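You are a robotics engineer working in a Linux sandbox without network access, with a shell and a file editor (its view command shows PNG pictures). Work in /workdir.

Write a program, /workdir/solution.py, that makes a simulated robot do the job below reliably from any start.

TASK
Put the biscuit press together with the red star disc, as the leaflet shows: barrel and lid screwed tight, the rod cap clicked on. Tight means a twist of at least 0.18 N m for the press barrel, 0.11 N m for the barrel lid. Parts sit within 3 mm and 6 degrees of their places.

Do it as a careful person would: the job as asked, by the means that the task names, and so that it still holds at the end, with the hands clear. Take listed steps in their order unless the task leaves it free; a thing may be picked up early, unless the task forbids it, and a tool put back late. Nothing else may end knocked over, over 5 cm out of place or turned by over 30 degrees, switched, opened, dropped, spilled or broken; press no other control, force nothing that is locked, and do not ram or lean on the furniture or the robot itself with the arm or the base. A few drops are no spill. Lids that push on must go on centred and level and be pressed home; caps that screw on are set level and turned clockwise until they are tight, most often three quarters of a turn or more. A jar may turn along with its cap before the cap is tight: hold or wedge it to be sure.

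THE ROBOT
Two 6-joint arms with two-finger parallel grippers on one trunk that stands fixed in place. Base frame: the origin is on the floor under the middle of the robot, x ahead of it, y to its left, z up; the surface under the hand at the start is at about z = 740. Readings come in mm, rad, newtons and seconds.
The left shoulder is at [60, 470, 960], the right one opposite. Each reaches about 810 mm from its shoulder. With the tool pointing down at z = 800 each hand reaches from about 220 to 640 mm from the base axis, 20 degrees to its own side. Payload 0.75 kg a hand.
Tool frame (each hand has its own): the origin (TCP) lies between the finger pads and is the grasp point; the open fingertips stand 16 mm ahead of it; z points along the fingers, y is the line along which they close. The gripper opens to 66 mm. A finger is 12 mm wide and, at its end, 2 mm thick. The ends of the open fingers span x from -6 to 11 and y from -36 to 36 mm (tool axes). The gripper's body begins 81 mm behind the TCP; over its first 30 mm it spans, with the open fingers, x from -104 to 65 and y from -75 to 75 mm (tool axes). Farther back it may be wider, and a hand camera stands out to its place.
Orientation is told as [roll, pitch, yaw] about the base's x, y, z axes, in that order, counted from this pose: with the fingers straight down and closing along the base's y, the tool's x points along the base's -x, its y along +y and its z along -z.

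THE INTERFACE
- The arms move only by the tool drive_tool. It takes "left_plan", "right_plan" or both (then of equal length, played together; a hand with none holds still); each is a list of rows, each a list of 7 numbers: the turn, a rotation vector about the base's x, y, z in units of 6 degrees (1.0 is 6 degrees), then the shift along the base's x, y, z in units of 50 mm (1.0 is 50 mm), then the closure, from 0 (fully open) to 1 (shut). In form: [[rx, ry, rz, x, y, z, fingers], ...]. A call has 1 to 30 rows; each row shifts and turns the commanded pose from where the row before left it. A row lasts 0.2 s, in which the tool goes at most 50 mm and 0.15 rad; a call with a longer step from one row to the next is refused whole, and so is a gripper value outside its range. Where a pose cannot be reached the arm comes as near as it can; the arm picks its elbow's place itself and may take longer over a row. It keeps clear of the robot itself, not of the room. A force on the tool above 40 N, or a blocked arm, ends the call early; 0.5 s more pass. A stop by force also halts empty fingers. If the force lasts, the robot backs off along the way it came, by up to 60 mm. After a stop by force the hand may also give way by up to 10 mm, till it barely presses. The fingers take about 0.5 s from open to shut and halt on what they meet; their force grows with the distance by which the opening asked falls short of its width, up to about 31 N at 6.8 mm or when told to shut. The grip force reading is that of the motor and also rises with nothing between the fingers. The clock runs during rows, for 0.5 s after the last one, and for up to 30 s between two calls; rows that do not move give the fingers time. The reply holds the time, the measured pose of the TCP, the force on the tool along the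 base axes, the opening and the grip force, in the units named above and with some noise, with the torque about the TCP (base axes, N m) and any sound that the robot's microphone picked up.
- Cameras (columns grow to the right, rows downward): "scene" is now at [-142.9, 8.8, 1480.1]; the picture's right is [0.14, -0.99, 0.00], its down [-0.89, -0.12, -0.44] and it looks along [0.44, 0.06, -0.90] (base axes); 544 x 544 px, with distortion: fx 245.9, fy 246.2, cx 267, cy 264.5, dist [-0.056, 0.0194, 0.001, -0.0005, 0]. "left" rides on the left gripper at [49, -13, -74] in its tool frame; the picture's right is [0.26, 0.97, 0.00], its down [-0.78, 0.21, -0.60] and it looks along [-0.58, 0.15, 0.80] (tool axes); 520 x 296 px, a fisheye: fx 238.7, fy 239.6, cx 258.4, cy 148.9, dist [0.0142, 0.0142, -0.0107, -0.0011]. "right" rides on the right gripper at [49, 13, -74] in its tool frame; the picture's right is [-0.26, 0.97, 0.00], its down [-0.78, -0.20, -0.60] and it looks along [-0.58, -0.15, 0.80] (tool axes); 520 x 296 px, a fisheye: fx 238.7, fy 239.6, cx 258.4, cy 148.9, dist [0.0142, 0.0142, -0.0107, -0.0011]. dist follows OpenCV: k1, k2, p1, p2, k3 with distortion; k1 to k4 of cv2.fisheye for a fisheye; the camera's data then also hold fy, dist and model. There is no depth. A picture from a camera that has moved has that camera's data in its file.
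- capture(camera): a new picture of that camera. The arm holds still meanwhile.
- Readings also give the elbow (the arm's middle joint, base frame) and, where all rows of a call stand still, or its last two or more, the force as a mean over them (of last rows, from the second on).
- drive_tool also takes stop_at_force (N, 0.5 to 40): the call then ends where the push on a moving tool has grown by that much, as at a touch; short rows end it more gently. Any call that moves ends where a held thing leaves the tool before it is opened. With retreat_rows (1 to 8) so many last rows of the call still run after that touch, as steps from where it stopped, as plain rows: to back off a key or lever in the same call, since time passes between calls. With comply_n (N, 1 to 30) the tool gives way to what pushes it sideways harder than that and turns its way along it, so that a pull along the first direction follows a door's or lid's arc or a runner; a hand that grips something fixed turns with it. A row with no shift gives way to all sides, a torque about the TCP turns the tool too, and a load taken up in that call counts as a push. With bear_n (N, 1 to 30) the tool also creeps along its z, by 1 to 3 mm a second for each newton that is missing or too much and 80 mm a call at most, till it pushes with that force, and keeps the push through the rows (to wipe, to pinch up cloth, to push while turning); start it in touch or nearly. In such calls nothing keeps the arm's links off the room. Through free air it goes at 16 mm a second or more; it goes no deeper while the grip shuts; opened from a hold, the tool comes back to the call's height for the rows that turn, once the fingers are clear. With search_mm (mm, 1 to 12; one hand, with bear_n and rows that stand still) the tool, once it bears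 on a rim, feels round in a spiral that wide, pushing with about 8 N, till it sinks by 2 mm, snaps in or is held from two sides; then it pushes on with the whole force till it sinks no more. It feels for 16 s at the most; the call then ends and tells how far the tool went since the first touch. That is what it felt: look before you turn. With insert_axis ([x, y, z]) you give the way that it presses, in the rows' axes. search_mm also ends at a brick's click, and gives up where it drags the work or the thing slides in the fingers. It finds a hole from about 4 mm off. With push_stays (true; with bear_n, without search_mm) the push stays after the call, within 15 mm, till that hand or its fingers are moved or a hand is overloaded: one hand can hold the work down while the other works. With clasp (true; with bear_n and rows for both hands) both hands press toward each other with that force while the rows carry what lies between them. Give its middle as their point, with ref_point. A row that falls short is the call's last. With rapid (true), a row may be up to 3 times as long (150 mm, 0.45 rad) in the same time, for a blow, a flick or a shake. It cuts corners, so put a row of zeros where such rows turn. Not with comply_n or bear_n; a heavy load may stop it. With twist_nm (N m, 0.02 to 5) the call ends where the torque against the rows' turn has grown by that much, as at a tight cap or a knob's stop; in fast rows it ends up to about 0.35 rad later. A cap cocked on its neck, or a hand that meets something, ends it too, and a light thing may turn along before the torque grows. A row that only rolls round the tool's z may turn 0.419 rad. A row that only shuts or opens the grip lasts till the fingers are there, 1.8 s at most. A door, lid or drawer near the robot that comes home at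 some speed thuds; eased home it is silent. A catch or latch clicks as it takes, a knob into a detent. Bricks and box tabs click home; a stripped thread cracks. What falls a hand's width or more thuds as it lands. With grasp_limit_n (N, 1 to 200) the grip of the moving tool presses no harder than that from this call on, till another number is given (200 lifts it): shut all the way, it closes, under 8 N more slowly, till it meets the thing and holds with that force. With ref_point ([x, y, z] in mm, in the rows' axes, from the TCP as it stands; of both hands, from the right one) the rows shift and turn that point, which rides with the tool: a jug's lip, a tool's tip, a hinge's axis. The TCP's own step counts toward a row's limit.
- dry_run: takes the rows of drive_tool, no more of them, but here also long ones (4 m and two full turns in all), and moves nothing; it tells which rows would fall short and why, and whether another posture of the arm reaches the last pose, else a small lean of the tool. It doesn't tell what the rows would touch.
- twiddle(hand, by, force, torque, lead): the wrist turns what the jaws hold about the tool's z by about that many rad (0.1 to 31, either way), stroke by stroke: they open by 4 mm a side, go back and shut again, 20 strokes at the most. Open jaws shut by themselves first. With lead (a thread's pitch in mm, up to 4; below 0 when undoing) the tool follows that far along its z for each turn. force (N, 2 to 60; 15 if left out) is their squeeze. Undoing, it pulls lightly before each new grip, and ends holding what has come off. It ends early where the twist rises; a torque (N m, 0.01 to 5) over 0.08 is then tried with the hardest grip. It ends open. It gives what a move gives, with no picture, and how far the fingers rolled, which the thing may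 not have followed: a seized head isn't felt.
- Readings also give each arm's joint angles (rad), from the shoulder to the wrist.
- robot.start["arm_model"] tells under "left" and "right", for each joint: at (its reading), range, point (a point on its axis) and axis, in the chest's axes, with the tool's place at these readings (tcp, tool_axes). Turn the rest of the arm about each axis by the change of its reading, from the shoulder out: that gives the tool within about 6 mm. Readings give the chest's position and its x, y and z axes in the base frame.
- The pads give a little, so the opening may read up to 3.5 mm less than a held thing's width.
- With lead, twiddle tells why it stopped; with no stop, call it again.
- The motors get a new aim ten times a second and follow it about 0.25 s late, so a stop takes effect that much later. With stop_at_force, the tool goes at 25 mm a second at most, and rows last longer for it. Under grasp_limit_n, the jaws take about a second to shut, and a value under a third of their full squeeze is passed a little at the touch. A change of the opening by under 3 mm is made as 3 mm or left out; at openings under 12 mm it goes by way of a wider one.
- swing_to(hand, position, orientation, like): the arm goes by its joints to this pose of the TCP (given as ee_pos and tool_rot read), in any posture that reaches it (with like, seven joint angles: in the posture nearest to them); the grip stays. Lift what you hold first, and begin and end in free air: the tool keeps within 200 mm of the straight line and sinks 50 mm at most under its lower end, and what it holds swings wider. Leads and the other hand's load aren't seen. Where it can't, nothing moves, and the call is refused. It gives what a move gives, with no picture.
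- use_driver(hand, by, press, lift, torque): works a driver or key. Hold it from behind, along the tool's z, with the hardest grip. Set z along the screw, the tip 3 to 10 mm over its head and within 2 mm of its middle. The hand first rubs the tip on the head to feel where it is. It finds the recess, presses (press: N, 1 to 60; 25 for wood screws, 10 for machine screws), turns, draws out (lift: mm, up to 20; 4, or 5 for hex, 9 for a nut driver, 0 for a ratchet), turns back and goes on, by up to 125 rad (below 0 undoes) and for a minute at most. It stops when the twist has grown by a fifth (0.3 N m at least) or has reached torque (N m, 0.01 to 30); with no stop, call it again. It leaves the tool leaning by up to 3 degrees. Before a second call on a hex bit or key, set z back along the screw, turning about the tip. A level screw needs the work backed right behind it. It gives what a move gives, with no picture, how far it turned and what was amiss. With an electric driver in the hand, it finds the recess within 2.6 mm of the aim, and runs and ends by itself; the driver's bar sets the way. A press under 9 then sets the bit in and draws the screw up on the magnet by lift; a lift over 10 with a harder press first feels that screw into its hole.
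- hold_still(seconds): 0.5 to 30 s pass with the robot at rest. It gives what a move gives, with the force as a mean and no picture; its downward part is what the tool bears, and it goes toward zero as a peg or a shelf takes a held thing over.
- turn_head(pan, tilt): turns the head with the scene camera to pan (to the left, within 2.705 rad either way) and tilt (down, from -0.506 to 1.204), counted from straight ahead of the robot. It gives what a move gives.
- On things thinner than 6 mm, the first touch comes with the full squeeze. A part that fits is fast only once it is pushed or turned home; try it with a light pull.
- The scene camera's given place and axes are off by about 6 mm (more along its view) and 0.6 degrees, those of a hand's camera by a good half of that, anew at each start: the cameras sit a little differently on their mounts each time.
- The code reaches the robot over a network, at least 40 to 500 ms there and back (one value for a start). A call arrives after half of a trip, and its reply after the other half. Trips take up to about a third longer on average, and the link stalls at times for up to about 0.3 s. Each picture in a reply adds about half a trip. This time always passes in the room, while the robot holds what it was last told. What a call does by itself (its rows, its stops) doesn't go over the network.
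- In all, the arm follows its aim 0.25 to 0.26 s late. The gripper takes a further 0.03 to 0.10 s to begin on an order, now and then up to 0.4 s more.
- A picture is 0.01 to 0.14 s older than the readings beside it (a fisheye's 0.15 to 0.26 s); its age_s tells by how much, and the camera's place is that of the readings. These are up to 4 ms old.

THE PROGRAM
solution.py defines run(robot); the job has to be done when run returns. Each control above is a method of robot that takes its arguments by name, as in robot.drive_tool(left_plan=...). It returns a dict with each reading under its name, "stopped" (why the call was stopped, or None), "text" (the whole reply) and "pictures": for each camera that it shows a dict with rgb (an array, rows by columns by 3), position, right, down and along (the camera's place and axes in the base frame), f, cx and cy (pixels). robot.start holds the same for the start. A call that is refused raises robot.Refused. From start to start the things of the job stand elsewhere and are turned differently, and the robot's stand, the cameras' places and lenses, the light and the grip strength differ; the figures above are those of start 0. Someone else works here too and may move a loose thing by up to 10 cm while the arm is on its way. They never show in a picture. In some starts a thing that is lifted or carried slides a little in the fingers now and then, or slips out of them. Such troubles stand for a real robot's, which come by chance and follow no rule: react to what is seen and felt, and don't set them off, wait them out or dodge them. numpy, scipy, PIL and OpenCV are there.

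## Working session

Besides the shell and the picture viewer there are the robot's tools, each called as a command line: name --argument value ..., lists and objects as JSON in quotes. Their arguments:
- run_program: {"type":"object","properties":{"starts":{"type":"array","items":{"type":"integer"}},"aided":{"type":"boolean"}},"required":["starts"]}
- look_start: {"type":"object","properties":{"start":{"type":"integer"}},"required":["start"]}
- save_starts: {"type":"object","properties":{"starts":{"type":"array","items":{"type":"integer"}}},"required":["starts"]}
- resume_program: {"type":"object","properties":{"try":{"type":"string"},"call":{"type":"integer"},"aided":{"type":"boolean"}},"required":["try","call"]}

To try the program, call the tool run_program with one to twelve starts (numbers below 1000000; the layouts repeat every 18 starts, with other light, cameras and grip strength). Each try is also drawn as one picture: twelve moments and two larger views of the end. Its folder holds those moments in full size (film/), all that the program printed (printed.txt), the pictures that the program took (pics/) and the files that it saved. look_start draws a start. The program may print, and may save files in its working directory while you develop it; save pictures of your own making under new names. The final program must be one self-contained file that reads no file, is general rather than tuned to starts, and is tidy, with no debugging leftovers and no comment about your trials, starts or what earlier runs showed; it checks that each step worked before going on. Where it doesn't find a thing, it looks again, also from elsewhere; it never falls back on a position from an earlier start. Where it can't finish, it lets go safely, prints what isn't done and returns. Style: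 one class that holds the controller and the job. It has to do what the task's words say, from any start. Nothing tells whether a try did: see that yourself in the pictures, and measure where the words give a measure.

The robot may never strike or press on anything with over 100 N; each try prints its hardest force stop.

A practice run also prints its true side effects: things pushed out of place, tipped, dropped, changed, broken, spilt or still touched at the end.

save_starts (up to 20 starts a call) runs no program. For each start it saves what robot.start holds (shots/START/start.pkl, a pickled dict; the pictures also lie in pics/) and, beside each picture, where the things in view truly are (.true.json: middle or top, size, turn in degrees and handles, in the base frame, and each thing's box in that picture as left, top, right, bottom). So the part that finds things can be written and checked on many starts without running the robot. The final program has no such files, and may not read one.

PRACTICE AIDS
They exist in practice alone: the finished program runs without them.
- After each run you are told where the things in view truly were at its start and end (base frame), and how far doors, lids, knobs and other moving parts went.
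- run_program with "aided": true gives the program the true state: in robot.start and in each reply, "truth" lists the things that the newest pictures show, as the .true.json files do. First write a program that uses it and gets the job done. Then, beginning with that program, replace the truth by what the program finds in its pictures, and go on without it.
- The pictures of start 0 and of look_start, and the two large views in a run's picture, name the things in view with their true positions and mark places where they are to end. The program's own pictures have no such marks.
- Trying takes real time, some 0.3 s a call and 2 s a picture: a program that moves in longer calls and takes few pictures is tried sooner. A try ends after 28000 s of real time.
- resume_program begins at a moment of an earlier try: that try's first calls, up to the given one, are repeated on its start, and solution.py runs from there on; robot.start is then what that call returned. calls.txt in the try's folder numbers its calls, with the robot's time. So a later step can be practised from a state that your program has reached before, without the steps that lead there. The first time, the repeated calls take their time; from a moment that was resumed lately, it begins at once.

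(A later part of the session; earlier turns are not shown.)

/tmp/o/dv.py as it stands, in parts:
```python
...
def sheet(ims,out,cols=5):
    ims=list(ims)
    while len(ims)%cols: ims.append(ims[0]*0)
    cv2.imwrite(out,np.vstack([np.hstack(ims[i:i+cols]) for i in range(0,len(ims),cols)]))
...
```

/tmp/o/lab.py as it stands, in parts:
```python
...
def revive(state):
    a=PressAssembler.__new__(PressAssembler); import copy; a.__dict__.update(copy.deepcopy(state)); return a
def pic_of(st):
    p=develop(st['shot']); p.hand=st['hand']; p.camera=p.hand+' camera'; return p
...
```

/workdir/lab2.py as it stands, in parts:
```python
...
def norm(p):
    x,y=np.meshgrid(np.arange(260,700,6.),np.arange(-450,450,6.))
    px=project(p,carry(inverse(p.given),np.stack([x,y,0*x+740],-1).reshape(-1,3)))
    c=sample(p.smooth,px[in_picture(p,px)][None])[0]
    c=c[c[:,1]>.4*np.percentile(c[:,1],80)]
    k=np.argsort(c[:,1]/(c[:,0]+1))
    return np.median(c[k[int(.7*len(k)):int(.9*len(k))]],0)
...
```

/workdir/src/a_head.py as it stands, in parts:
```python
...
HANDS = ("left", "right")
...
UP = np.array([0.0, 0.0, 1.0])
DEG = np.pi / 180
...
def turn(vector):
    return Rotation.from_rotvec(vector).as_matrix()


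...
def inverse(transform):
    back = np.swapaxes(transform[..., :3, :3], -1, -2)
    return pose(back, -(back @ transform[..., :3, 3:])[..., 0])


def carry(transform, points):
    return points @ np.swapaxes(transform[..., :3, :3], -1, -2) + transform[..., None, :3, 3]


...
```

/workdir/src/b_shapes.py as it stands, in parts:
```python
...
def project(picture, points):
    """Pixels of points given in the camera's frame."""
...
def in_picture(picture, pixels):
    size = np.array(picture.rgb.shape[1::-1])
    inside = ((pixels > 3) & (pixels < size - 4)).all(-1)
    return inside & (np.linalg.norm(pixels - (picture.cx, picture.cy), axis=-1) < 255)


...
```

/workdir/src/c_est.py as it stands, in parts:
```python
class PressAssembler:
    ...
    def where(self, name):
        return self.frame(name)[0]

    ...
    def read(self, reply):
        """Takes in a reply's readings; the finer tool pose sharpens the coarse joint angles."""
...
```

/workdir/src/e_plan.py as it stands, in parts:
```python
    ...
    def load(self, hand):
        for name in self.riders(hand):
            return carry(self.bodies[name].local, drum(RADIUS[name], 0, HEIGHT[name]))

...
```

```bash
cd /workdir; cat src/c_est.py
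```

```text
class PressAssembler:
    """The controller and the job.

    A Kalman filter holds the joints' zero errors, the cameras' mounts and the pose of every part.
    It is fed by fitting the parts' outlines to the edges in the hand cameras' pictures.
    """

    def __init__(self, robot):
        self.robot = robot
        self.random = np.random.default_rng(1)
        self.covariance = np.zeros((0, 0))
        self.arms, self.bodies = {}, {}
        self.bare_table = self.beyond_table = None
        self.table_colours, self.let_downs = {}, []
        self.base, self.base_placed, self.snapped = "ring", False, False
        for hand, side in zip(HANDS, (-1, 1)):
            start = robot.start
            self.arms[hand] = Record(
                shoulder=np.add(start["arm_model"][hand]["point"][1], start["chest position"]),
                signs=np.array([side, 1, 1, side, 1, side]), q=None, aim=None, bias=SAG.copy(),
                closure=0.0, hold=None, error=np.zeros(12), at=self.add_states(np.r_[ZERO_ERROR, JOINT_DRIFT]))
            self.put(hand + " camera", hand, CAMERA_MOUNTS[hand], np.diag([3.5] * 3 + [0.3 * DEG] * 3)**2)
        self.read(robot.start)
        for arm in self.arms.values():
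            arm.aim = arm.q

    # ---- Estimation

    def add_states(self, spread):
        first = len(self.covariance)
        self.covariance = np.pad(self.covariance, (0, len(spread)))
        self.covariance[first:, first:] = np.diag(np.square(spread))
        return slice(first, first + len(spread))

    def put(self, name, parent, local, doubt, play=None):
        """Forgets what was known of a body and sets it at a pose in its parent's frame.

        Its play is the covariance of a small move that it may make unnoticed.
        """
        at = self.bodies[name].at if name in self.bodies else self.add_states(np.zeros(6))
        self.covariance[at] = self.covariance[:, at] = 0
        self.bodies[name] = Record(parent=parent, local=local, at=at, evidence=0, views={},
                                   play=free_play(name) if play is None else play)
        self.loosen(name, doubt)

    def loosen(self, name, doubt):
        at = self.bodies[name].at
        self.covariance[at, at] += doubt

    def frame(self, name):
        """A frame's pose in the base frame, and its twist for a change of each state."""
        twists = np.zeros((6, len(self.covariance)))
        if name is None:
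            return np.eye(4), twists
        if name in HANDS:
            arm = self.arms[name]
            q = arm.q + arm.error[:6] + arm.error[6:]
            twists[:, arm.at] = np.tile(joint_twists(arm.shoulder, q), 2)
            return forward(arm.shoulder, q), twists
        body = self.bodies[name]
        parent, twists = self.frame(body.parent)
        twists[:, body.at] += adjoint(parent @ body.local)
        return parent @ body.local, twists

    def where(self, name):
        return self.frame(name)[0]

    def relative(self, name, reference):
        """A body's pose seen from another frame, and how each state shifts and turns it."""
        (body, body_twists), (origin, origin_twists) = self.frame(name), self.frame(reference)
        return inverse(origin) @ body, adjoint(inverse(body)) @ (body_twists - origin_twists)

    def attach(self, name, parent):
        """Lets a body ride on another frame from now on."""
        body = self.bodies[name]
        body.local, sensitivity = self.relative(name, parent)
        change = np.eye(len(self.covariance))
        change[body.at] = sensitivity
        self.covariance = change @ self.covariance @ change.T
        body.parent = parent

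    def merge(self, names, whole):
        """From now on some parts are one body, which has the frame of the first."""
        self.bodies[whole], *_ = [self.bodies.pop(name) for name in names]
        self.bodies[whole].views = {}
        for name in self.riders(names[0]):
            self.bodies[name].parent = whole
        if self.base in names:
            self.base = whole

    def riders(self, parent):
        return [name for name, body in self.bodies.items() if body.parent == parent and name in PROFILES]

    def stack(self):
        return [self.base] + self.riders(self.base)

    def middle(self, name):
        return carry(self.where(name), UP[None] * HEIGHT[name] / 2)[0]

    def correct(self, name, reference, measured, information):
        """Fuses a measurement of a body's pose in a reference frame."""
        total = np.zeros(len(self.covariance))
        for _ in range(3):
            expected, sensitivity = self.relative(name, reference)
            spread = self.covariance @ sensitivity.T
            gain = spread @ np.linalg.solve(np.eye(6) + information @ sensitivity @ spread, information)
            step = gain @ (difference(expected, measured) + sensitivity @ total) - total
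            total += step
            for arm in self.arms.values():
                arm.error += step[arm.at]
            for body in self.bodies.values():
                body.local = body.local @ nudge(step[body.at])
        self.covariance -= gain @ spread.T
        self.covariance = (self.covariance + self.covariance.T) / 2

    def read(self, reply):
        """Takes in a reply's readings; the finer tool pose sharpens the coarse joint angles."""
        self.reply = reply
        self.snapped |= "snap" in str(reply.get("heard"))
        for hand, arm in self.arms.items():
            q = np.delete(reply[hand + "_joint angles"], 2) * arm.signs
            tool = pose(Rotation.from_euler("xyz", reply[hand + "_tool_rot"]).as_matrix() @ TOOL_DOWN,
                        reply[hand + "_ee_pos"])
            q = self.refine_joints(hand, q, tool)
            if arm.q is not None:
                keep = np.ones(len(self.covariance))
                keep[arm.at][6:] = np.exp(-max(np.abs(q - arm.q).max() - 0.003, 0) / 1.2)
                arm.error *= keep[arm.at]
                self.covariance *= np.outer(keep, keep)
                self.covariance[arm.at, arm.at][6:, 6:] += np.diag(JOINT_DRIFT**2 * (1 - keep[arm.at][6:]**2))
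            arm.q, arm.width = q, reply[hand + "_width"]

    def refine_joints(self, hand, q, tool):
        shoulder = self.arms[hand].shoulder
        near = forward(shoulder, q)
        weights = np.array([1, 1, 1, 250, 250, 250])
        rates = weights[:, None] * (adjoint(inverse(near)) @ joint_twists(shoulder, q))
        gap = weights * difference(near, tool)
        return q + np.linalg.solve(rates.T @ rates + 2e3 * np.eye(6), rates.T @ gap)

    # ---- Vision

    def take_picture(self, hand, shot=None):
        picture = develop(shot or self.robot.capture(camera=hand)["pictures"][hand])
        arm = self.arms[hand]
        arm.q = self.refine_joints(hand, arm.q, picture.given @ inverse(CAMERA_MOUNTS[hand]))
        picture.hand, picture.camera = hand, hand + " camera"
        return picture

    def blockers(self, name, reference, hand=None):
        """The parts and the hands' pieces that may hide a part, in a reference frame."""
        origin = inverse(self.where(reference))
        parts = [(PROFILES[other], inverse(origin @ self.where(other)))
                 for other in self.bodies if other in PROFILES and other != name]
        pieces = []
        for side, arm in self.arms.items():
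            own = hand_pieces(arm.width)[:2 if side == hand else None]
            pieces += [(carry(origin @ self.where(side), corners), 1.2 if side == hand else 2.5)
                       for corners in own]
        return parts, pieces

    def model_edges(self, picture, name, seen, blockers):
        """The visible edge points of a body at pose `seen`: pixels, normals and pixel rates."""
        if name in PROFILES:
            eye = inverse(seen)[:3, 3]
            points, tangents, outward = outline(PROFILES[name], eye, 2 / picture.f)
            clear = ~behind_part(PROFILES[name], points + 0.2 * outward, eye)
            if picture.filtered:  # only the silhouette is left
                clear &= ~behind_part(PROFILES[name], points + 0.2 * outward, 2 * points - eye)
            points, tangents, outward = points[clear], tangents[clear], outward[clear]
        else:
            ends = np.stack([LEAFLET, np.roll(LEAFLET, 1, axis=0)], 1)
            if name in HANDS:
                ends = FINGER_EDGES + (0, self.arms[name].width / 2, 0)
                ends = np.concatenate([ends, ends * (1, -1, 1)])
            points = np.linspace(ends[:, 0], ends[:, 1], 62)[1:-1].reshape(-1, 3)
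            tangents, outward = np.tile(unit(ends[:, 1] - ends[:, 0]), (60, 1)), 0
        if name not in HANDS:
            lifted = carry(seen, points + 0.3 * outward)
            hidden = np.zeros(len(points), bool)
            for profile, into in blockers[0]:
                hidden |= behind_part(profile, carry(into, lifted), into[:3, 3])
            for corners, margin in blockers[1]:
                hidden |= behind_piece(corners, lifted, np.zeros(3), margin)
            points, tangents = points[~hidden], tangents[~hidden]
        pixels = project(picture, carry(seen, points))
        inside = in_picture(picture, pixels)
        points, tangents, pixels = points[inside], tangents[inside], pixels[inside]
        rates = np.stack([project(picture, carry(seen, points + 0.05 * axis)) - pixels
                          for axis in np.eye(3)], -1) / 0.05
        normals = unit((rates @ tangents[..., None])[..., 0])[:, ::-1] * (-1, 1)
        return pixels, normals, np.concatenate([rates, np.cross(points[:, None], rates)], -1)

    def search(self, picture, edges, covariance):
        """The few likely pose changes that lay the model's edges best on the picture's."""
        some = self.random.permutation(len(edges[0]))[:150]
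        pixels, normals, rates = (values[some] for values in edges)
        variances, axes = np.linalg.eigh(covariance)
        basis = axes * np.sqrt(np.maximum(variances, 0))
        rates = rates @ basis
        across = (normals[..., None] * rates).sum(1)
        local = np.linalg.cholesky(np.linalg.inv(across.T @ across / len(across) + 2 * np.eye(6)))
        layer = np.round(np.arctan2(normals[:, 1], normals[:, 0]) * 12 / np.pi).astype(int) % 12

        def merit(trials, level):
            maps = picture.maps[level]
            u, v = (np.clip(pixels[:, i] + trials @ rates[:, i].T + 0.5, 0, maps.shape[2 - i] - 1).astype(int)
                    for i in (0, 1))
            return maps[layer, v, u].mean(-1) - 0.004 * (trials**2).sum(-1)

        trials = 1.1 * self.random.normal(size=(4000, 6))
        trials[0] = 0
        trials = trials[np.argsort(-merit(trials, 0))[:30]]
        for level, size in ((0, 1.2), (0, 0.8), (0, 0.6), (1, 0.6), (1, 0.4), (1, 0.3)):
            near = trials[:, None] + size * self.random.normal(size=(len(trials), 30, 6)) @ local.T
            near[:, 0] = trials
            merits = merit(near, level)
            trials = near[np.arange(len(near)), merits.argmax(1)]
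        chosen = []
        for trial in trials[np.argsort(-merits.max(1))]:
            if all(np.abs(across @ (trial - other)).max() > 1.5 for other in chosen):
                chosen.append(trial)
        return [basis @ trial for trial in chosen[:3]]

    def match(self, picture, name, expected, covariance):
        """Fits a body to the picture near its expected pose; None if too little of it can show."""
        if name == "disc" and name not in self.riders(self.base):  # the ring mirrors its red
            picture = red_only(picture)
        blockers = self.blockers(name, picture.camera, picture.hand)
        edges = self.model_edges(picture, name, expected, blockers)
        if len(edges[0]) < 15:
            return None
        prior = np.linalg.inv(covariance)
        fits = []
        for change in self.search(picture, edges, covariance):
            seen = expected @ nudge(change)
            for reach in (3, 2, 2):
                pixels, normals, rates = self.model_edges(picture, name, seen, blockers)
                if len(pixels) < 15:
                    break
                rates = (normals[..., None] * rates).sum(1)
                offsets, weights = edge_candidates(picture, pixels, normals, reach)
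                pull, step = prior @ difference(seen, expected), np.zeros(6)
                for noise in np.geomspace(reach / 2.5, 0.5, 6):
                    votes = weights * np.exp(-((offsets - (rates @ step)[:, None]) / noise)**2 / 2)
                    trust = (votes.sum(1) + 0.15) * noise**2
                    information = (rates.T * votes.sum(1) / trust) @ rates
                    step = np.linalg.solve(information + prior,
                                           rates.T @ ((votes * offsets).sum(1) / trust) + pull)
                seen = seen @ nudge(step)
            else:
                away = difference(expected, seen)
                score = votes.max(1).sum() / (max(len(votes), 0.8 * len(edges[0])) + 8)
                fits.append(Record(pose=seen, information=information, score=score, count=len(votes), pixels=pixels,
                                   normals=normals, support=votes.max(1), merit=score - 0.004 * away @ prior @ away))
        return max(fits, key=lambda fit: fit.merit, default=None)

    def sight_edges(self, picture, name, size, turn_size):
        """Fits the straight edges of the open fingers or the leaflet, which are good to a shift and a turn."""
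        expected, sensitivity = self.relative(name, picture.camera)
        floor = np.diag([size] * 3 + [turn_size] * 3)**2
        fit = self.match(picture, name, expected, sensitivity @ self.covariance @ sensitivity.T + floor)
        self.last_fit = fit
        if fit and fit.score > 0.5 and fit.count > 50:
            self.correct(name, picture.camera, fit.pose, with_noise(fit.information, floor))

    def track(self, picture, name):
        """Fits a part where it is thought to be, and farther off only if it fits clearly better there."""
        body = self.bodies[name]
        expected, sensitivity = self.relative(name, picture.camera)
        doubt = sensitivity @ self.covariance @ sensitivity.T
        view = self.same_view(picture, name, expected)
        best, best_merit = None, -np.inf
        for size, handicap in ((0.3, 0), (1.2, 0.05), (4, 0.1)):
            fit = self.match(picture, name, expected, doubt + size**2 * body.play)
            if fit and fit.merit - handicap > best_merit and (best is None or fit.count >= MANY_POINTS):
                best, best_merit = fit, fit.merit - handicap
            if best is None or best.count < MANY_POINTS or best.score > (0.88 * view.score if view else 0.55):
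                break
        self.last_fit = best
        return best

    def same_view(self, picture, name, seen):
        """The last view of a part by this camera, if it was from about the same place."""
        view, eye = self.bodies[name].views.get(picture.hand), inverse(seen)[:3, 3]
        return view if view and np.linalg.norm(eye - view.eye) < 0.1 * np.linalg.norm(eye) else None

    def observe(self, picture, name):
        """Updates a part from a picture. False if it should show but doesn't, None if it can't show."""
        fit = self.track(picture, name)
        if fit and fit.score > LEAST_SCORE and self.fuse(picture, name, fit):
            if name == "cap" and not self.entered(name) and self.shows_hole(picture, fit.pose):
                self.reverse(name)
            return True
        return False if fit and fit.count > 60 else None

    def shows_hole(self, picture, seen):
        """Whether the cap's hole shows in what is taken for its top, which has to face up to the light."""
        top = seen @ shift(z=HEIGHT["cap"])
        eye = inverse(top)[:3, 3]
        middle, rim = shades(picture, top, (1.5, 6.3))
        self.trace('cap top', self.where("cap")[2, 2], eye[2] * picture.f / (eye @ eye), np.percentile(middle, 30), rim.min(), np.median(rim))
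        return (self.where("cap")[2, 2] > 0.8 and eye[2] * picture.f > 0.4 * eye @ eye and rim.min() > 12
                and np.percentile(middle, 30) < min(0.9 * rim.min(), 0.65 * np.median(rim)))

    def reverse(self, name):
        """Ends the attempt because a part's ends have turned out to be mixed up."""
        body = self.bodies[name]
        self.put(name, body.parent, body.local @ END_OVER_END[name], free_play(name))
        self.bodies[name].evidence = SURE_EVIDENCE
        raise RuntimeError(f"the {name} is the wrong way round")

    def fuse(self, picture, name, fit):
        """Takes in a fit, unless it can't be right. One that comes as a surprise means that the part has strayed.

        A fit's errors stay the same as long as the viewpoint does, so they are states of the filter too.
        """
        body, image = self.bodies[name], f"{name} in the {picture.camera}"
        middle = adjoint(shift(z=HEIGHT[name] / 2))
        eye = inverse(fit.pose)[:3, 3]
        sight = eye - UP * HEIGHT[name] / 2
        pixel = np.linalg.norm(sight) / picture.f
        noise = np.diag([0.2 * pixel] * 3 + [0.005 + 0.5 * pixel / max(RADIUS[name], HEIGHT[name] / 2)] * 3)**2
        noise[:3, :3] += np.outer(sight, sight) * (0.003 + 0.4 * pixel / max(RADIUS[name], 10))**2
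        noise = middle @ noise @ middle.T + 2 * np.linalg.inv(fit.information + np.linalg.inv(4 * free_play(name)))
        if not self.same_view(picture, name, fit.pose):
            self.put(image, name, np.eye(4), noise)
            body.views[picture.hand] = Record(eye=eye, score=fit.score)
        view = body.views[picture.hand]
        view.score += 0.5 * (fit.score - view.score)
        information = with_noise(fit.information, 0.15 * noise)
        expected, sensitivity = self.relative(image, picture.camera)
        away, before = difference(expected, fit.pose), self.covariance.copy()
        for size in (0.3, 0.8, 2, 5, 12)[:None if fit.count >= MANY_POINTS else 2]:
            surprise = away @ with_noise(information, sensitivity @ self.covariance @ sensitivity.T) @ away
            fit.surprise = getattr(fit, 'surprise', surprise)
            if surprise < 25:
                self.correct(image, picture.camera, fit.pose, information)
                return True
            self.loosen(name, size**2 * body.play)
        self.covariance = before
        return False

    def look(self, hand, names):
        picture = self.take_picture(hand)
        return {name: self.observe(picture, name) for name in names}
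```

```bash
cd /workdir; cat lab.py; cat t16.py; echo ------; cat t17.py; echo -----; cat src/x_dev.py
```

```text
exec(open('dv.py').read())
def revive(state):
    a=PressAssembler.__new__(PressAssembler); import copy; a.__dict__.update(copy.deepcopy(state)); return a
def pic_of(st):
    p=develop(st['shot']); p.hand=st['hand']; p.camera=p.hand+' camera'; return p
def crop(a,p,n,T,label='',size=256,zoom=1.6,blk=None):
    c=project(p,carry(T,UP[None]*HEIGHT[n]/2))[0]; h=max(RADIUS[n]*zoom,HEIGHT[n]*.4*zoom)*p.f/np.linalg.norm(carry(T,UP[None]*HEIGHT[n]/2)); k=size/2/h
    M=np.array([[1/k,0,c[0]-h],[0,1/k,c[1]-h]])
    im=cv2.warpAffine(p.rgb[:,:,::-1].copy(),M,(size,size),flags=cv2.INTER_CUBIC|cv2.WARP_INVERSE_MAP)
    if a is not None:
        for u in (a.model_edges(p,n,T,blk or a.blockers(n,p.camera,p.hand))[0]-(c-h))*k: cv2.circle(im,tuple((u*16).round().astype(int).tolist()),10,(255,0,255),-1,cv2.LINE_AA,4)
    im=im[::-1,::-1].copy(); cv2.putText(im,label,(1,10),0,.38,(0,255,255),1); return im
if __name__=='__main__':
  out=[]
  for d in sorted(glob.glob('runs/00[89]_start*')):
    L=pickle.load(open(d+'/log.pkl','rb')); truth=L['states'][-1]['truth']
    for i,st in enumerate(L['states']):
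        if i in (0,1,4,7): continue
        p=pic_of(st); a=revive(st['state'])
        for n in ['disc','lid','ring','piston','barrel','rod','grip','cap']:
            t=truth.get(n)
            if not t: continue
            c=np.array(t['centre']); tilt=t['tilt']*DEG
            px=project(p,carry(inverse(a.where(p.camera)),c[None]))
            if not in_picture(p,px)[0]: continue
            best=None
            for az in (np.arange(0,360,30 if n=='barrel' else 60) if tilt>3*DEG else [0]):
                ax=np.array([np.sin(tilt)*np.cos(az*DEG),np.sin(tilt)*np.sin(az*DEG),np.cos(tilt)])
                T=pose(align(UP,ax),c)@shift(z=-HEIGHT[n]/2)
                a.put(n,None,T,[1.5]*3+[(10 if tilt>3*DEG else .5)*DEG]*2+[1e-3])
                e,s=a.relative(n,p.camera)
                f=a.match(p,n,e,s@a.covariance@s.T+np.eye(6)*1e-6)
                if f and (best is None or f.merit>best[0].merit): best=(f,T)
            if best and best[0].score>.4 and best[0].count>40:
                a.put(n,None,best[1],[1.5]*3+[(10 if tilt>3*DEG else .5)*DEG]*2+[1e-3])
                a.observe(p,n)
                out.append((d,i,n,a.last_fit.pose,a.last_fit.score,a.last_fit.count))
            else:
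                del a.bodies[n]
                out.append((d,i,n,None,best and best[0].score,best and best[0].count))
    print(d,flush=True)
  pickle.dump(out,open('lab.pkl','wb'))
exec(open('lab.py').read().split("if __name__")[0])
OVER=pose(TOOL_DOWN,HEIGHT['rod']*UP); out=[]
for d in sorted(glob.glob('runs/0[23][0-9]_start*')):
    try: txt=open(d+'/log.txt').read()
    except Exception: continue
    if 'detected rod' not in txt: continue
    try: L=pickle.load(open(d+'/log.pkl','rb'))
    except Exception: continue
    for st in L['states']:
        b=st['state']['bodies'].get('rod')
        if b is None or b.parent is not None or abs(b.local[2,2])>.5: continue
        if not any(f[0]=='rod' for f in st['fits']): continue
        out.append((d,st))
pickle.dump(out,open('v/rods.pkl','wb')); print(len(out),sorted({d for d,_ in out}))
------
exec(open('lab.py').read().split("if __name__")[0])
OVER=pose(TOOL_DOWN,HEIGHT['rod']*UP); ims=[]
for d,st in pickle.load(open('v/rods.pkl','rb')):
    p=pic_of(st); a=revive(st['state']); a.let_downs=[]
    seen=a.relative('rod',p.camera)[0]; dist=np.linalg.norm(carry(seen,UP[None]*140))
    if dist>200: continue
    fits=[a.match(p,'rod',seen@w,slack(5,12,3,80)) for w in (np.eye(4),OVER)]
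    if not all(fits): print(d,st['n'],'none'); continue
    t=st['truth'].get('rod'); cam=a.where(p.camera)
    print(d[5:],st['n'],'%.0f'%dist,*['%.2f/%d'%(f.merit,f.count)+(' '+str((carry(cam@f.pose,UP[None]*79.5)[0]-t['centre']).round()) if t else '') for f in fits],'FLIP' if fits[1].merit>fits[0].merit else '')
    f=max(fits,key=lambda f:f.merit); im=big(p,2)
    for u in f.pixels[::2]: cv2.circle(im,tuple(((u*2+.5)*16).round().astype(int).tolist()),12,(255,0,255),-1,cv2.LINE_AA,4)
    im=im[::-1,::-1][232:,400:700].copy(); cv2.putText(im,f"{d[-3:]} {st['n']} {fits[0].merit:.2f} {fits[1].merit:.2f}",(2,14),0,.55,(0,255,255),1); ims.append(cv2.resize(im,None,fx=.66,fy=.66,interpolation=cv2.INTER_AREA))
sheet(ims[:40],'v/m.png',8)
-----


import pickle, time, copy, traceback
np.set_printoptions(precision=1, suppress=True, linewidth=220)
TN = {'biscuit press foot ring': 'ring', 'red star disc': 'disc', 'piston': 'piston', 'press barrel': 'barrel', 'barrel lid': 'lid', 'wooden palm grip': 'grip', 'rod cap': 'cap', 'plunger rod': 'rod', 'leaflet': 'leaflet', 'yellow round disc': 'yellow disc', 'blue flower disc': 'blue disc'}


LOG = open('log.txt', 'w', buffering=1)


def note(*a):
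    print(*a, file=LOG)


class Spy:
    def __init__(s, robot):
        s.robot, s.n, s.start, s.Refused, s.truth, s.calls = robot, 0, robot.start, robot.Refused, {}, []
        s.note(robot.start)

    def note(s, r):
        for t in r.get('truth') or []:
            if t['name'] in TN: s.truth[TN[t['name']]] = t

    def __getattr__(s, k):
        def f(**kw):
            s.n += 1
            r = getattr(s.robot, k)(**kw); s.note(r)
            s.calls.append((s.n, k, kw, {a: b for a, b in r.items() if a != 'pictures'}))
            if r.get('stopped'): note(f'  #{s.n} {k} STOPPED', r['stopped'], '|', r['text'][:200].replace('\n', ' '))
            for line in r.get('text', '').split('\n'):
                if any(w in line.lower() for w in ('sound', 'heard', 'click', 'thud', 'crack')): note(f'  #{s.n} SOUND', line[:200])
            return r
        return f


class Dev(PressAssembler):
    def __init__(s, robot):
        s.views, s.states, s.t0, s.points = [], [], time.time(), {}
        super().__init__(Spy(robot))

    def say(s, *a):
        note(f'#{s.robot.n} t{s.reply["time"]:.0f}', *[round(float(x), 2) if isinstance(x, float) else x for x in a])

    def trace(s, *a):
        if a[0] == 'CHECKPOINT':
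            s.compare(*([n for n in s.bodies if n in PROFILES] if a[1] == 'survey' else s.stack())); s.checkpoint(a[1])
        else: s.flush(); s.say(*a)
        if a[0] == 'SETBACK' and type(a[2]) is not RuntimeError: note('ODD', traceback.format_exc())
        if a[0] == 'SETBACK': s.points[f'setback{s.robot.n}'] = (s.robot.n, s.snapshot())

    def restage(s, name, places):
        s.say('RESTAGE', name); super().restage(name, places)

    def find_loose(s, name):
        s.say('FIND', name); super().find_loose(name)

    def sight_edges(s, picture, name, *a):
        super().sight_edges(picture, name, *a)
        if s.last_fit is not None: s.fits.append((name, s.last_fit.score > GOOD_SCORE, s.last_fit, np.zeros(6)))

    def find_on_press(s, name):
        r = super().find_on_press(name); f = s.last_fit
        if f is not None: s.fits.append((name, r, f, np.zeros(6)))
        s.flush(); return r

    def plan_grasp(s, name, holds, places, part=None):
        p = super().plan_grasp(name, holds, places, part)
        if getattr(s, 'loud', 0): s.say('plan', name, p.hand, f'cost {p.cost:.1f} lean {p.lean / DEG:.0f} h {p.hold.height} w {p.width}', p.q)
        return p

    def approach(s, *a):
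        s.loud = True
        try: return super().approach(*a)
        finally: s.loud = False

    def grip(s, hand, name):
        d = s.relative(name, hand)[0]; hold = s.arms[hand].hold
        s.say('grip', name, 'at', carry(d, hold.height * UP[None])[0] - hold.point, 'axis', d[:3, 2] / DEG)
        try: super().grip(hand, name)
        finally: s.say('   width', s.arms[hand].width, s.reply[hand + '_grasp_force'])

    def detect(s, picture, name, least=LEAST_EVIDENCE):
        r = super().detect(picture, name, least)
        if r:
            s.fits.append((name, r, s.last_fit, np.zeros(6))); s.say('detected', name, '%.2f' % s.bodies[name].evidence, s.where(name)[:3, 3], 'tilt %.0f' % (angle(s.where(name)[:3, 2], UP) / DEG))
        return r

    def true(s, *names):
        return [(n, t['centre'], t['tilt'], t['yaw']) for n in names for t in [s.robot.truth.get(n)] if t]

    def snapshot(s):
        return copy.deepcopy({k: v for k, v in s.__dict__.items() if k not in ('robot', 'points', 'views', 'states', 'last_fit', 'reply', 'pic', 'fits', 'bare_table', 'beyond_table')})

    def take_picture(s, hand, shot=None):
        s.flush()
        p = super().take_picture(hand, shot); s.pic, s.fits = p, []
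        s.states.append(dict(n=s.robot.n, hand=hand, state=s.snapshot(), shot={k: v for k, v in vars(p).items() if k not in ('smooth', 'maps', 'given', 'hand', 'camera', 'edges', 'classes', 'red', 'filtered')}, truth=dict(s.robot.truth), fits=s.fits))
        return p

    def observe(s, picture, name):
        before = s.relative(name, picture.camera)[0]
        r = super().observe(picture, name); f = s.last_fit
        if f is not None:
            d = difference(before @ shift(z=HEIGHT[name] / 2), f.pose @ shift(z=HEIGHT[name] / 2))
            s.fits.append((name, r, f, d))
        return r

    def flush(s):
        if getattr(s, 'pic', None) is None or not s.fits: return
        s.say(s.pic.hand[0], ' | '.join(f"{n}{'' if r else '?' if r is None else '!'} {f.score:.2f}/{f.count} d{np.linalg.norm(d[:3]):.1f},{np.linalg.norm(d[3:5]) / DEG:.1f} s{getattr(f, 'surprise', 0):.0f}" for n, r, f, d in s.fits))
        s.pic = None

    def look(s, *a, **k):
        r = super().look(*a, **k); s.flush(); return r

    def compare(s, *names):
        for n in names:
            T = s.where(n); t = s.robot.truth.get({'racked rod': 'rod', 'open press': 'ring', 'closed press': 'ring', 'plunger': 'rod'}.get(n, n))
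            rel = inverse(s.where(s.base)) @ T if s.base in s.bodies else T
            s.say('   ', n, 'est', carry(T, UP[None] * HEIGHT[n] / 2)[0], 'tilt %.1f' % (angle(T[:3, 2], UP) / DEG), 'rel', rel[:3, 3], 'true', t and (t['centre'], t['tilt'], t['yaw']))

    def checkpoint(s, tag):
        s.flush(); s.say('CHECKPOINT', tag); s.points[tag] = (s.robot.n, s.snapshot())

    @classmethod
    def resume(cls, robot, folder, tag=None, n=None):
        s = cls.__new__(cls); L = pickle.load(open(f'/workdir/runs/{folder}/log.pkl', 'rb'))
        s.views, s.states, s.t0, s.points = [], [], time.time(), {}
        k, state = L['points'][tag] if tag else (n, next((x['state'] for x in L['states'] if x['n'] == n), L['end']))
        s.let_downs = []; s.__dict__.update(state); s.t0 = time.time(); s.robot = Spy(robot); s.robot.n = k
        s.bare_table = L['maps']; s.beyond_table = L.get('beyond', np.abs(GROUND[..., 1]) > 560)
        if s.bare_table.shape[1] < 590: s.bare_table = np.pad(s.bare_table, ((0, 0), (35, 35)))
        s.read(robot.start)
        for a in s.arms.values():
            if getattr(a, 'hold', None): a.hold = next((h for h in sum(HOLDS.values(), []) if (h.radius, h.height, h.leans) == (a.hold.radius, a.hold.height, a.hold.leans)), a.hold)
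        return s

    def done(s):
        s.flush()
        pickle.dump(dict(states=s.states, calls=s.robot.calls, end=s.snapshot(), points=s.points, maps=s.bare_table, beyond=s.beyond_table), open('log.pkl', 'wb'))
        note('real', round(time.time() - s.t0), 'cpu', round(time.process_time()), 'pics', len(s.states), 'errors', {h: (a.error[:6] / DEG).round(1).tolist() for h, a in s.arms.items()})
```

```bash
cd /workdir; cat dv.py; cat > t19.py <<'E'
exec(open('lab.py').read().split("if __name__")[0])
import re
out=[]
for d in sorted(glob.glob('runs/034_start*')):
    L=pickle.load(open(d+'/log.pkl','rb'))
    txt=open(d+'/log.txt').read()
    drops=[int(x) for x in re.findall(r'#(\d+) t\d+ DROP rod',txt)]
    for st in L['states']:
        t=st['truth'].get('rod'); b=st['state']['bodies'].get('rod')
        if not t or b is None or b.parent in HANDS or st['n']<drops[0]: continue
        if t['tilt']<60 or not 735<t['centre'][2]<765: continue
        st['maps']=L['maps']; st['beyond']=L['beyond']
        out.append((d[5:],st))
pickle.dump(out,open('v/rods.pkl','wb')); print(len(out))
ims=[]
for d,st in out:
    p=pic_of(st); a=revive(st['state']); t=st['truth']['rod']
    c=np.array(t['centre']); ax=turn((t['yaw']+90)*DEG*UP)[:,0]
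    cam=inverse(a.where(p.camera)); px=project(p,carry(cam,np.array([c-80*ax,c,c+80*ax])))
    ok=in_picture(p,px).all(); st['vis']=ok; st['dist']=np.linalg.norm(carry(cam,c[None]))
    if not ok or st['dist']<200: continue
    m=px[1].round().astype(int); im=np.pad(p.rgb[:,:,::-1],((100,100),(100,100),(0,0)))[m[1]+20:m[1]+180,m[0]+20:m[0]+180][::-1,::-1].copy()
    cv2.putText(im,f"{d[-1]} {st['n']} {st['dist']:.0f}",(1,10),0,.38,(0,255,255),1); ims.append(im)
pickle.dump(out,open('v/rods.pkl','wb')); print(len(ims))
sheet(ims[::max(1,len(ims)//60)][:60],'v/m.png',10)
E
python3 t19.py
```

```text
import os; os.environ['OMP_NUM_THREADS']='1'; os.environ['OPENBLAS_NUM_THREADS']='1'
import glob,pickle,time,json,sys
exec(''.join(open(f).read() for f in sorted(glob.glob('/workdir/src/[a-l]_*.py'))))
np.set_printoptions(precision=2,suppress=True,linewidth=200)
def sheet(ims,out,cols=5):
    ims=list(ims)
    while len(ims)%cols: ims.append(ims[0]*0)
    cv2.imwrite(out,np.vstack([np.hstack(ims[i:i+cols]) for i in range(0,len(ims),cols)]))
def big(p,k=2,g=1.): return cv2.resize((255*(p.rgb[:,:,::-1]/255.)**g).astype(np.uint8),None,fx=k,fy=k,interpolation=cv2.INTER_CUBIC)
def dots(im,px,k=2,c=(255,0,255)):
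    for u in px: cv2.circle(im,tuple(((u*k+(k-1)/2)*16).round().astype(int).tolist()),12,c,-1,cv2.LINE_AA,4)
TN = {'biscuit press foot ring': 'ring', 'red star disc': 'disc', 'piston': 'piston', 'press barrel': 'barrel', 'barrel lid': 'lid', 'wooden palm grip': 'grip', 'rod cap': 'cap', 'plunger rod': 'rod', 'leaflet': 'leaflet', 'yellow round disc': 'yellow disc', 'blue flower disc': 'blue disc'}
254
123
```

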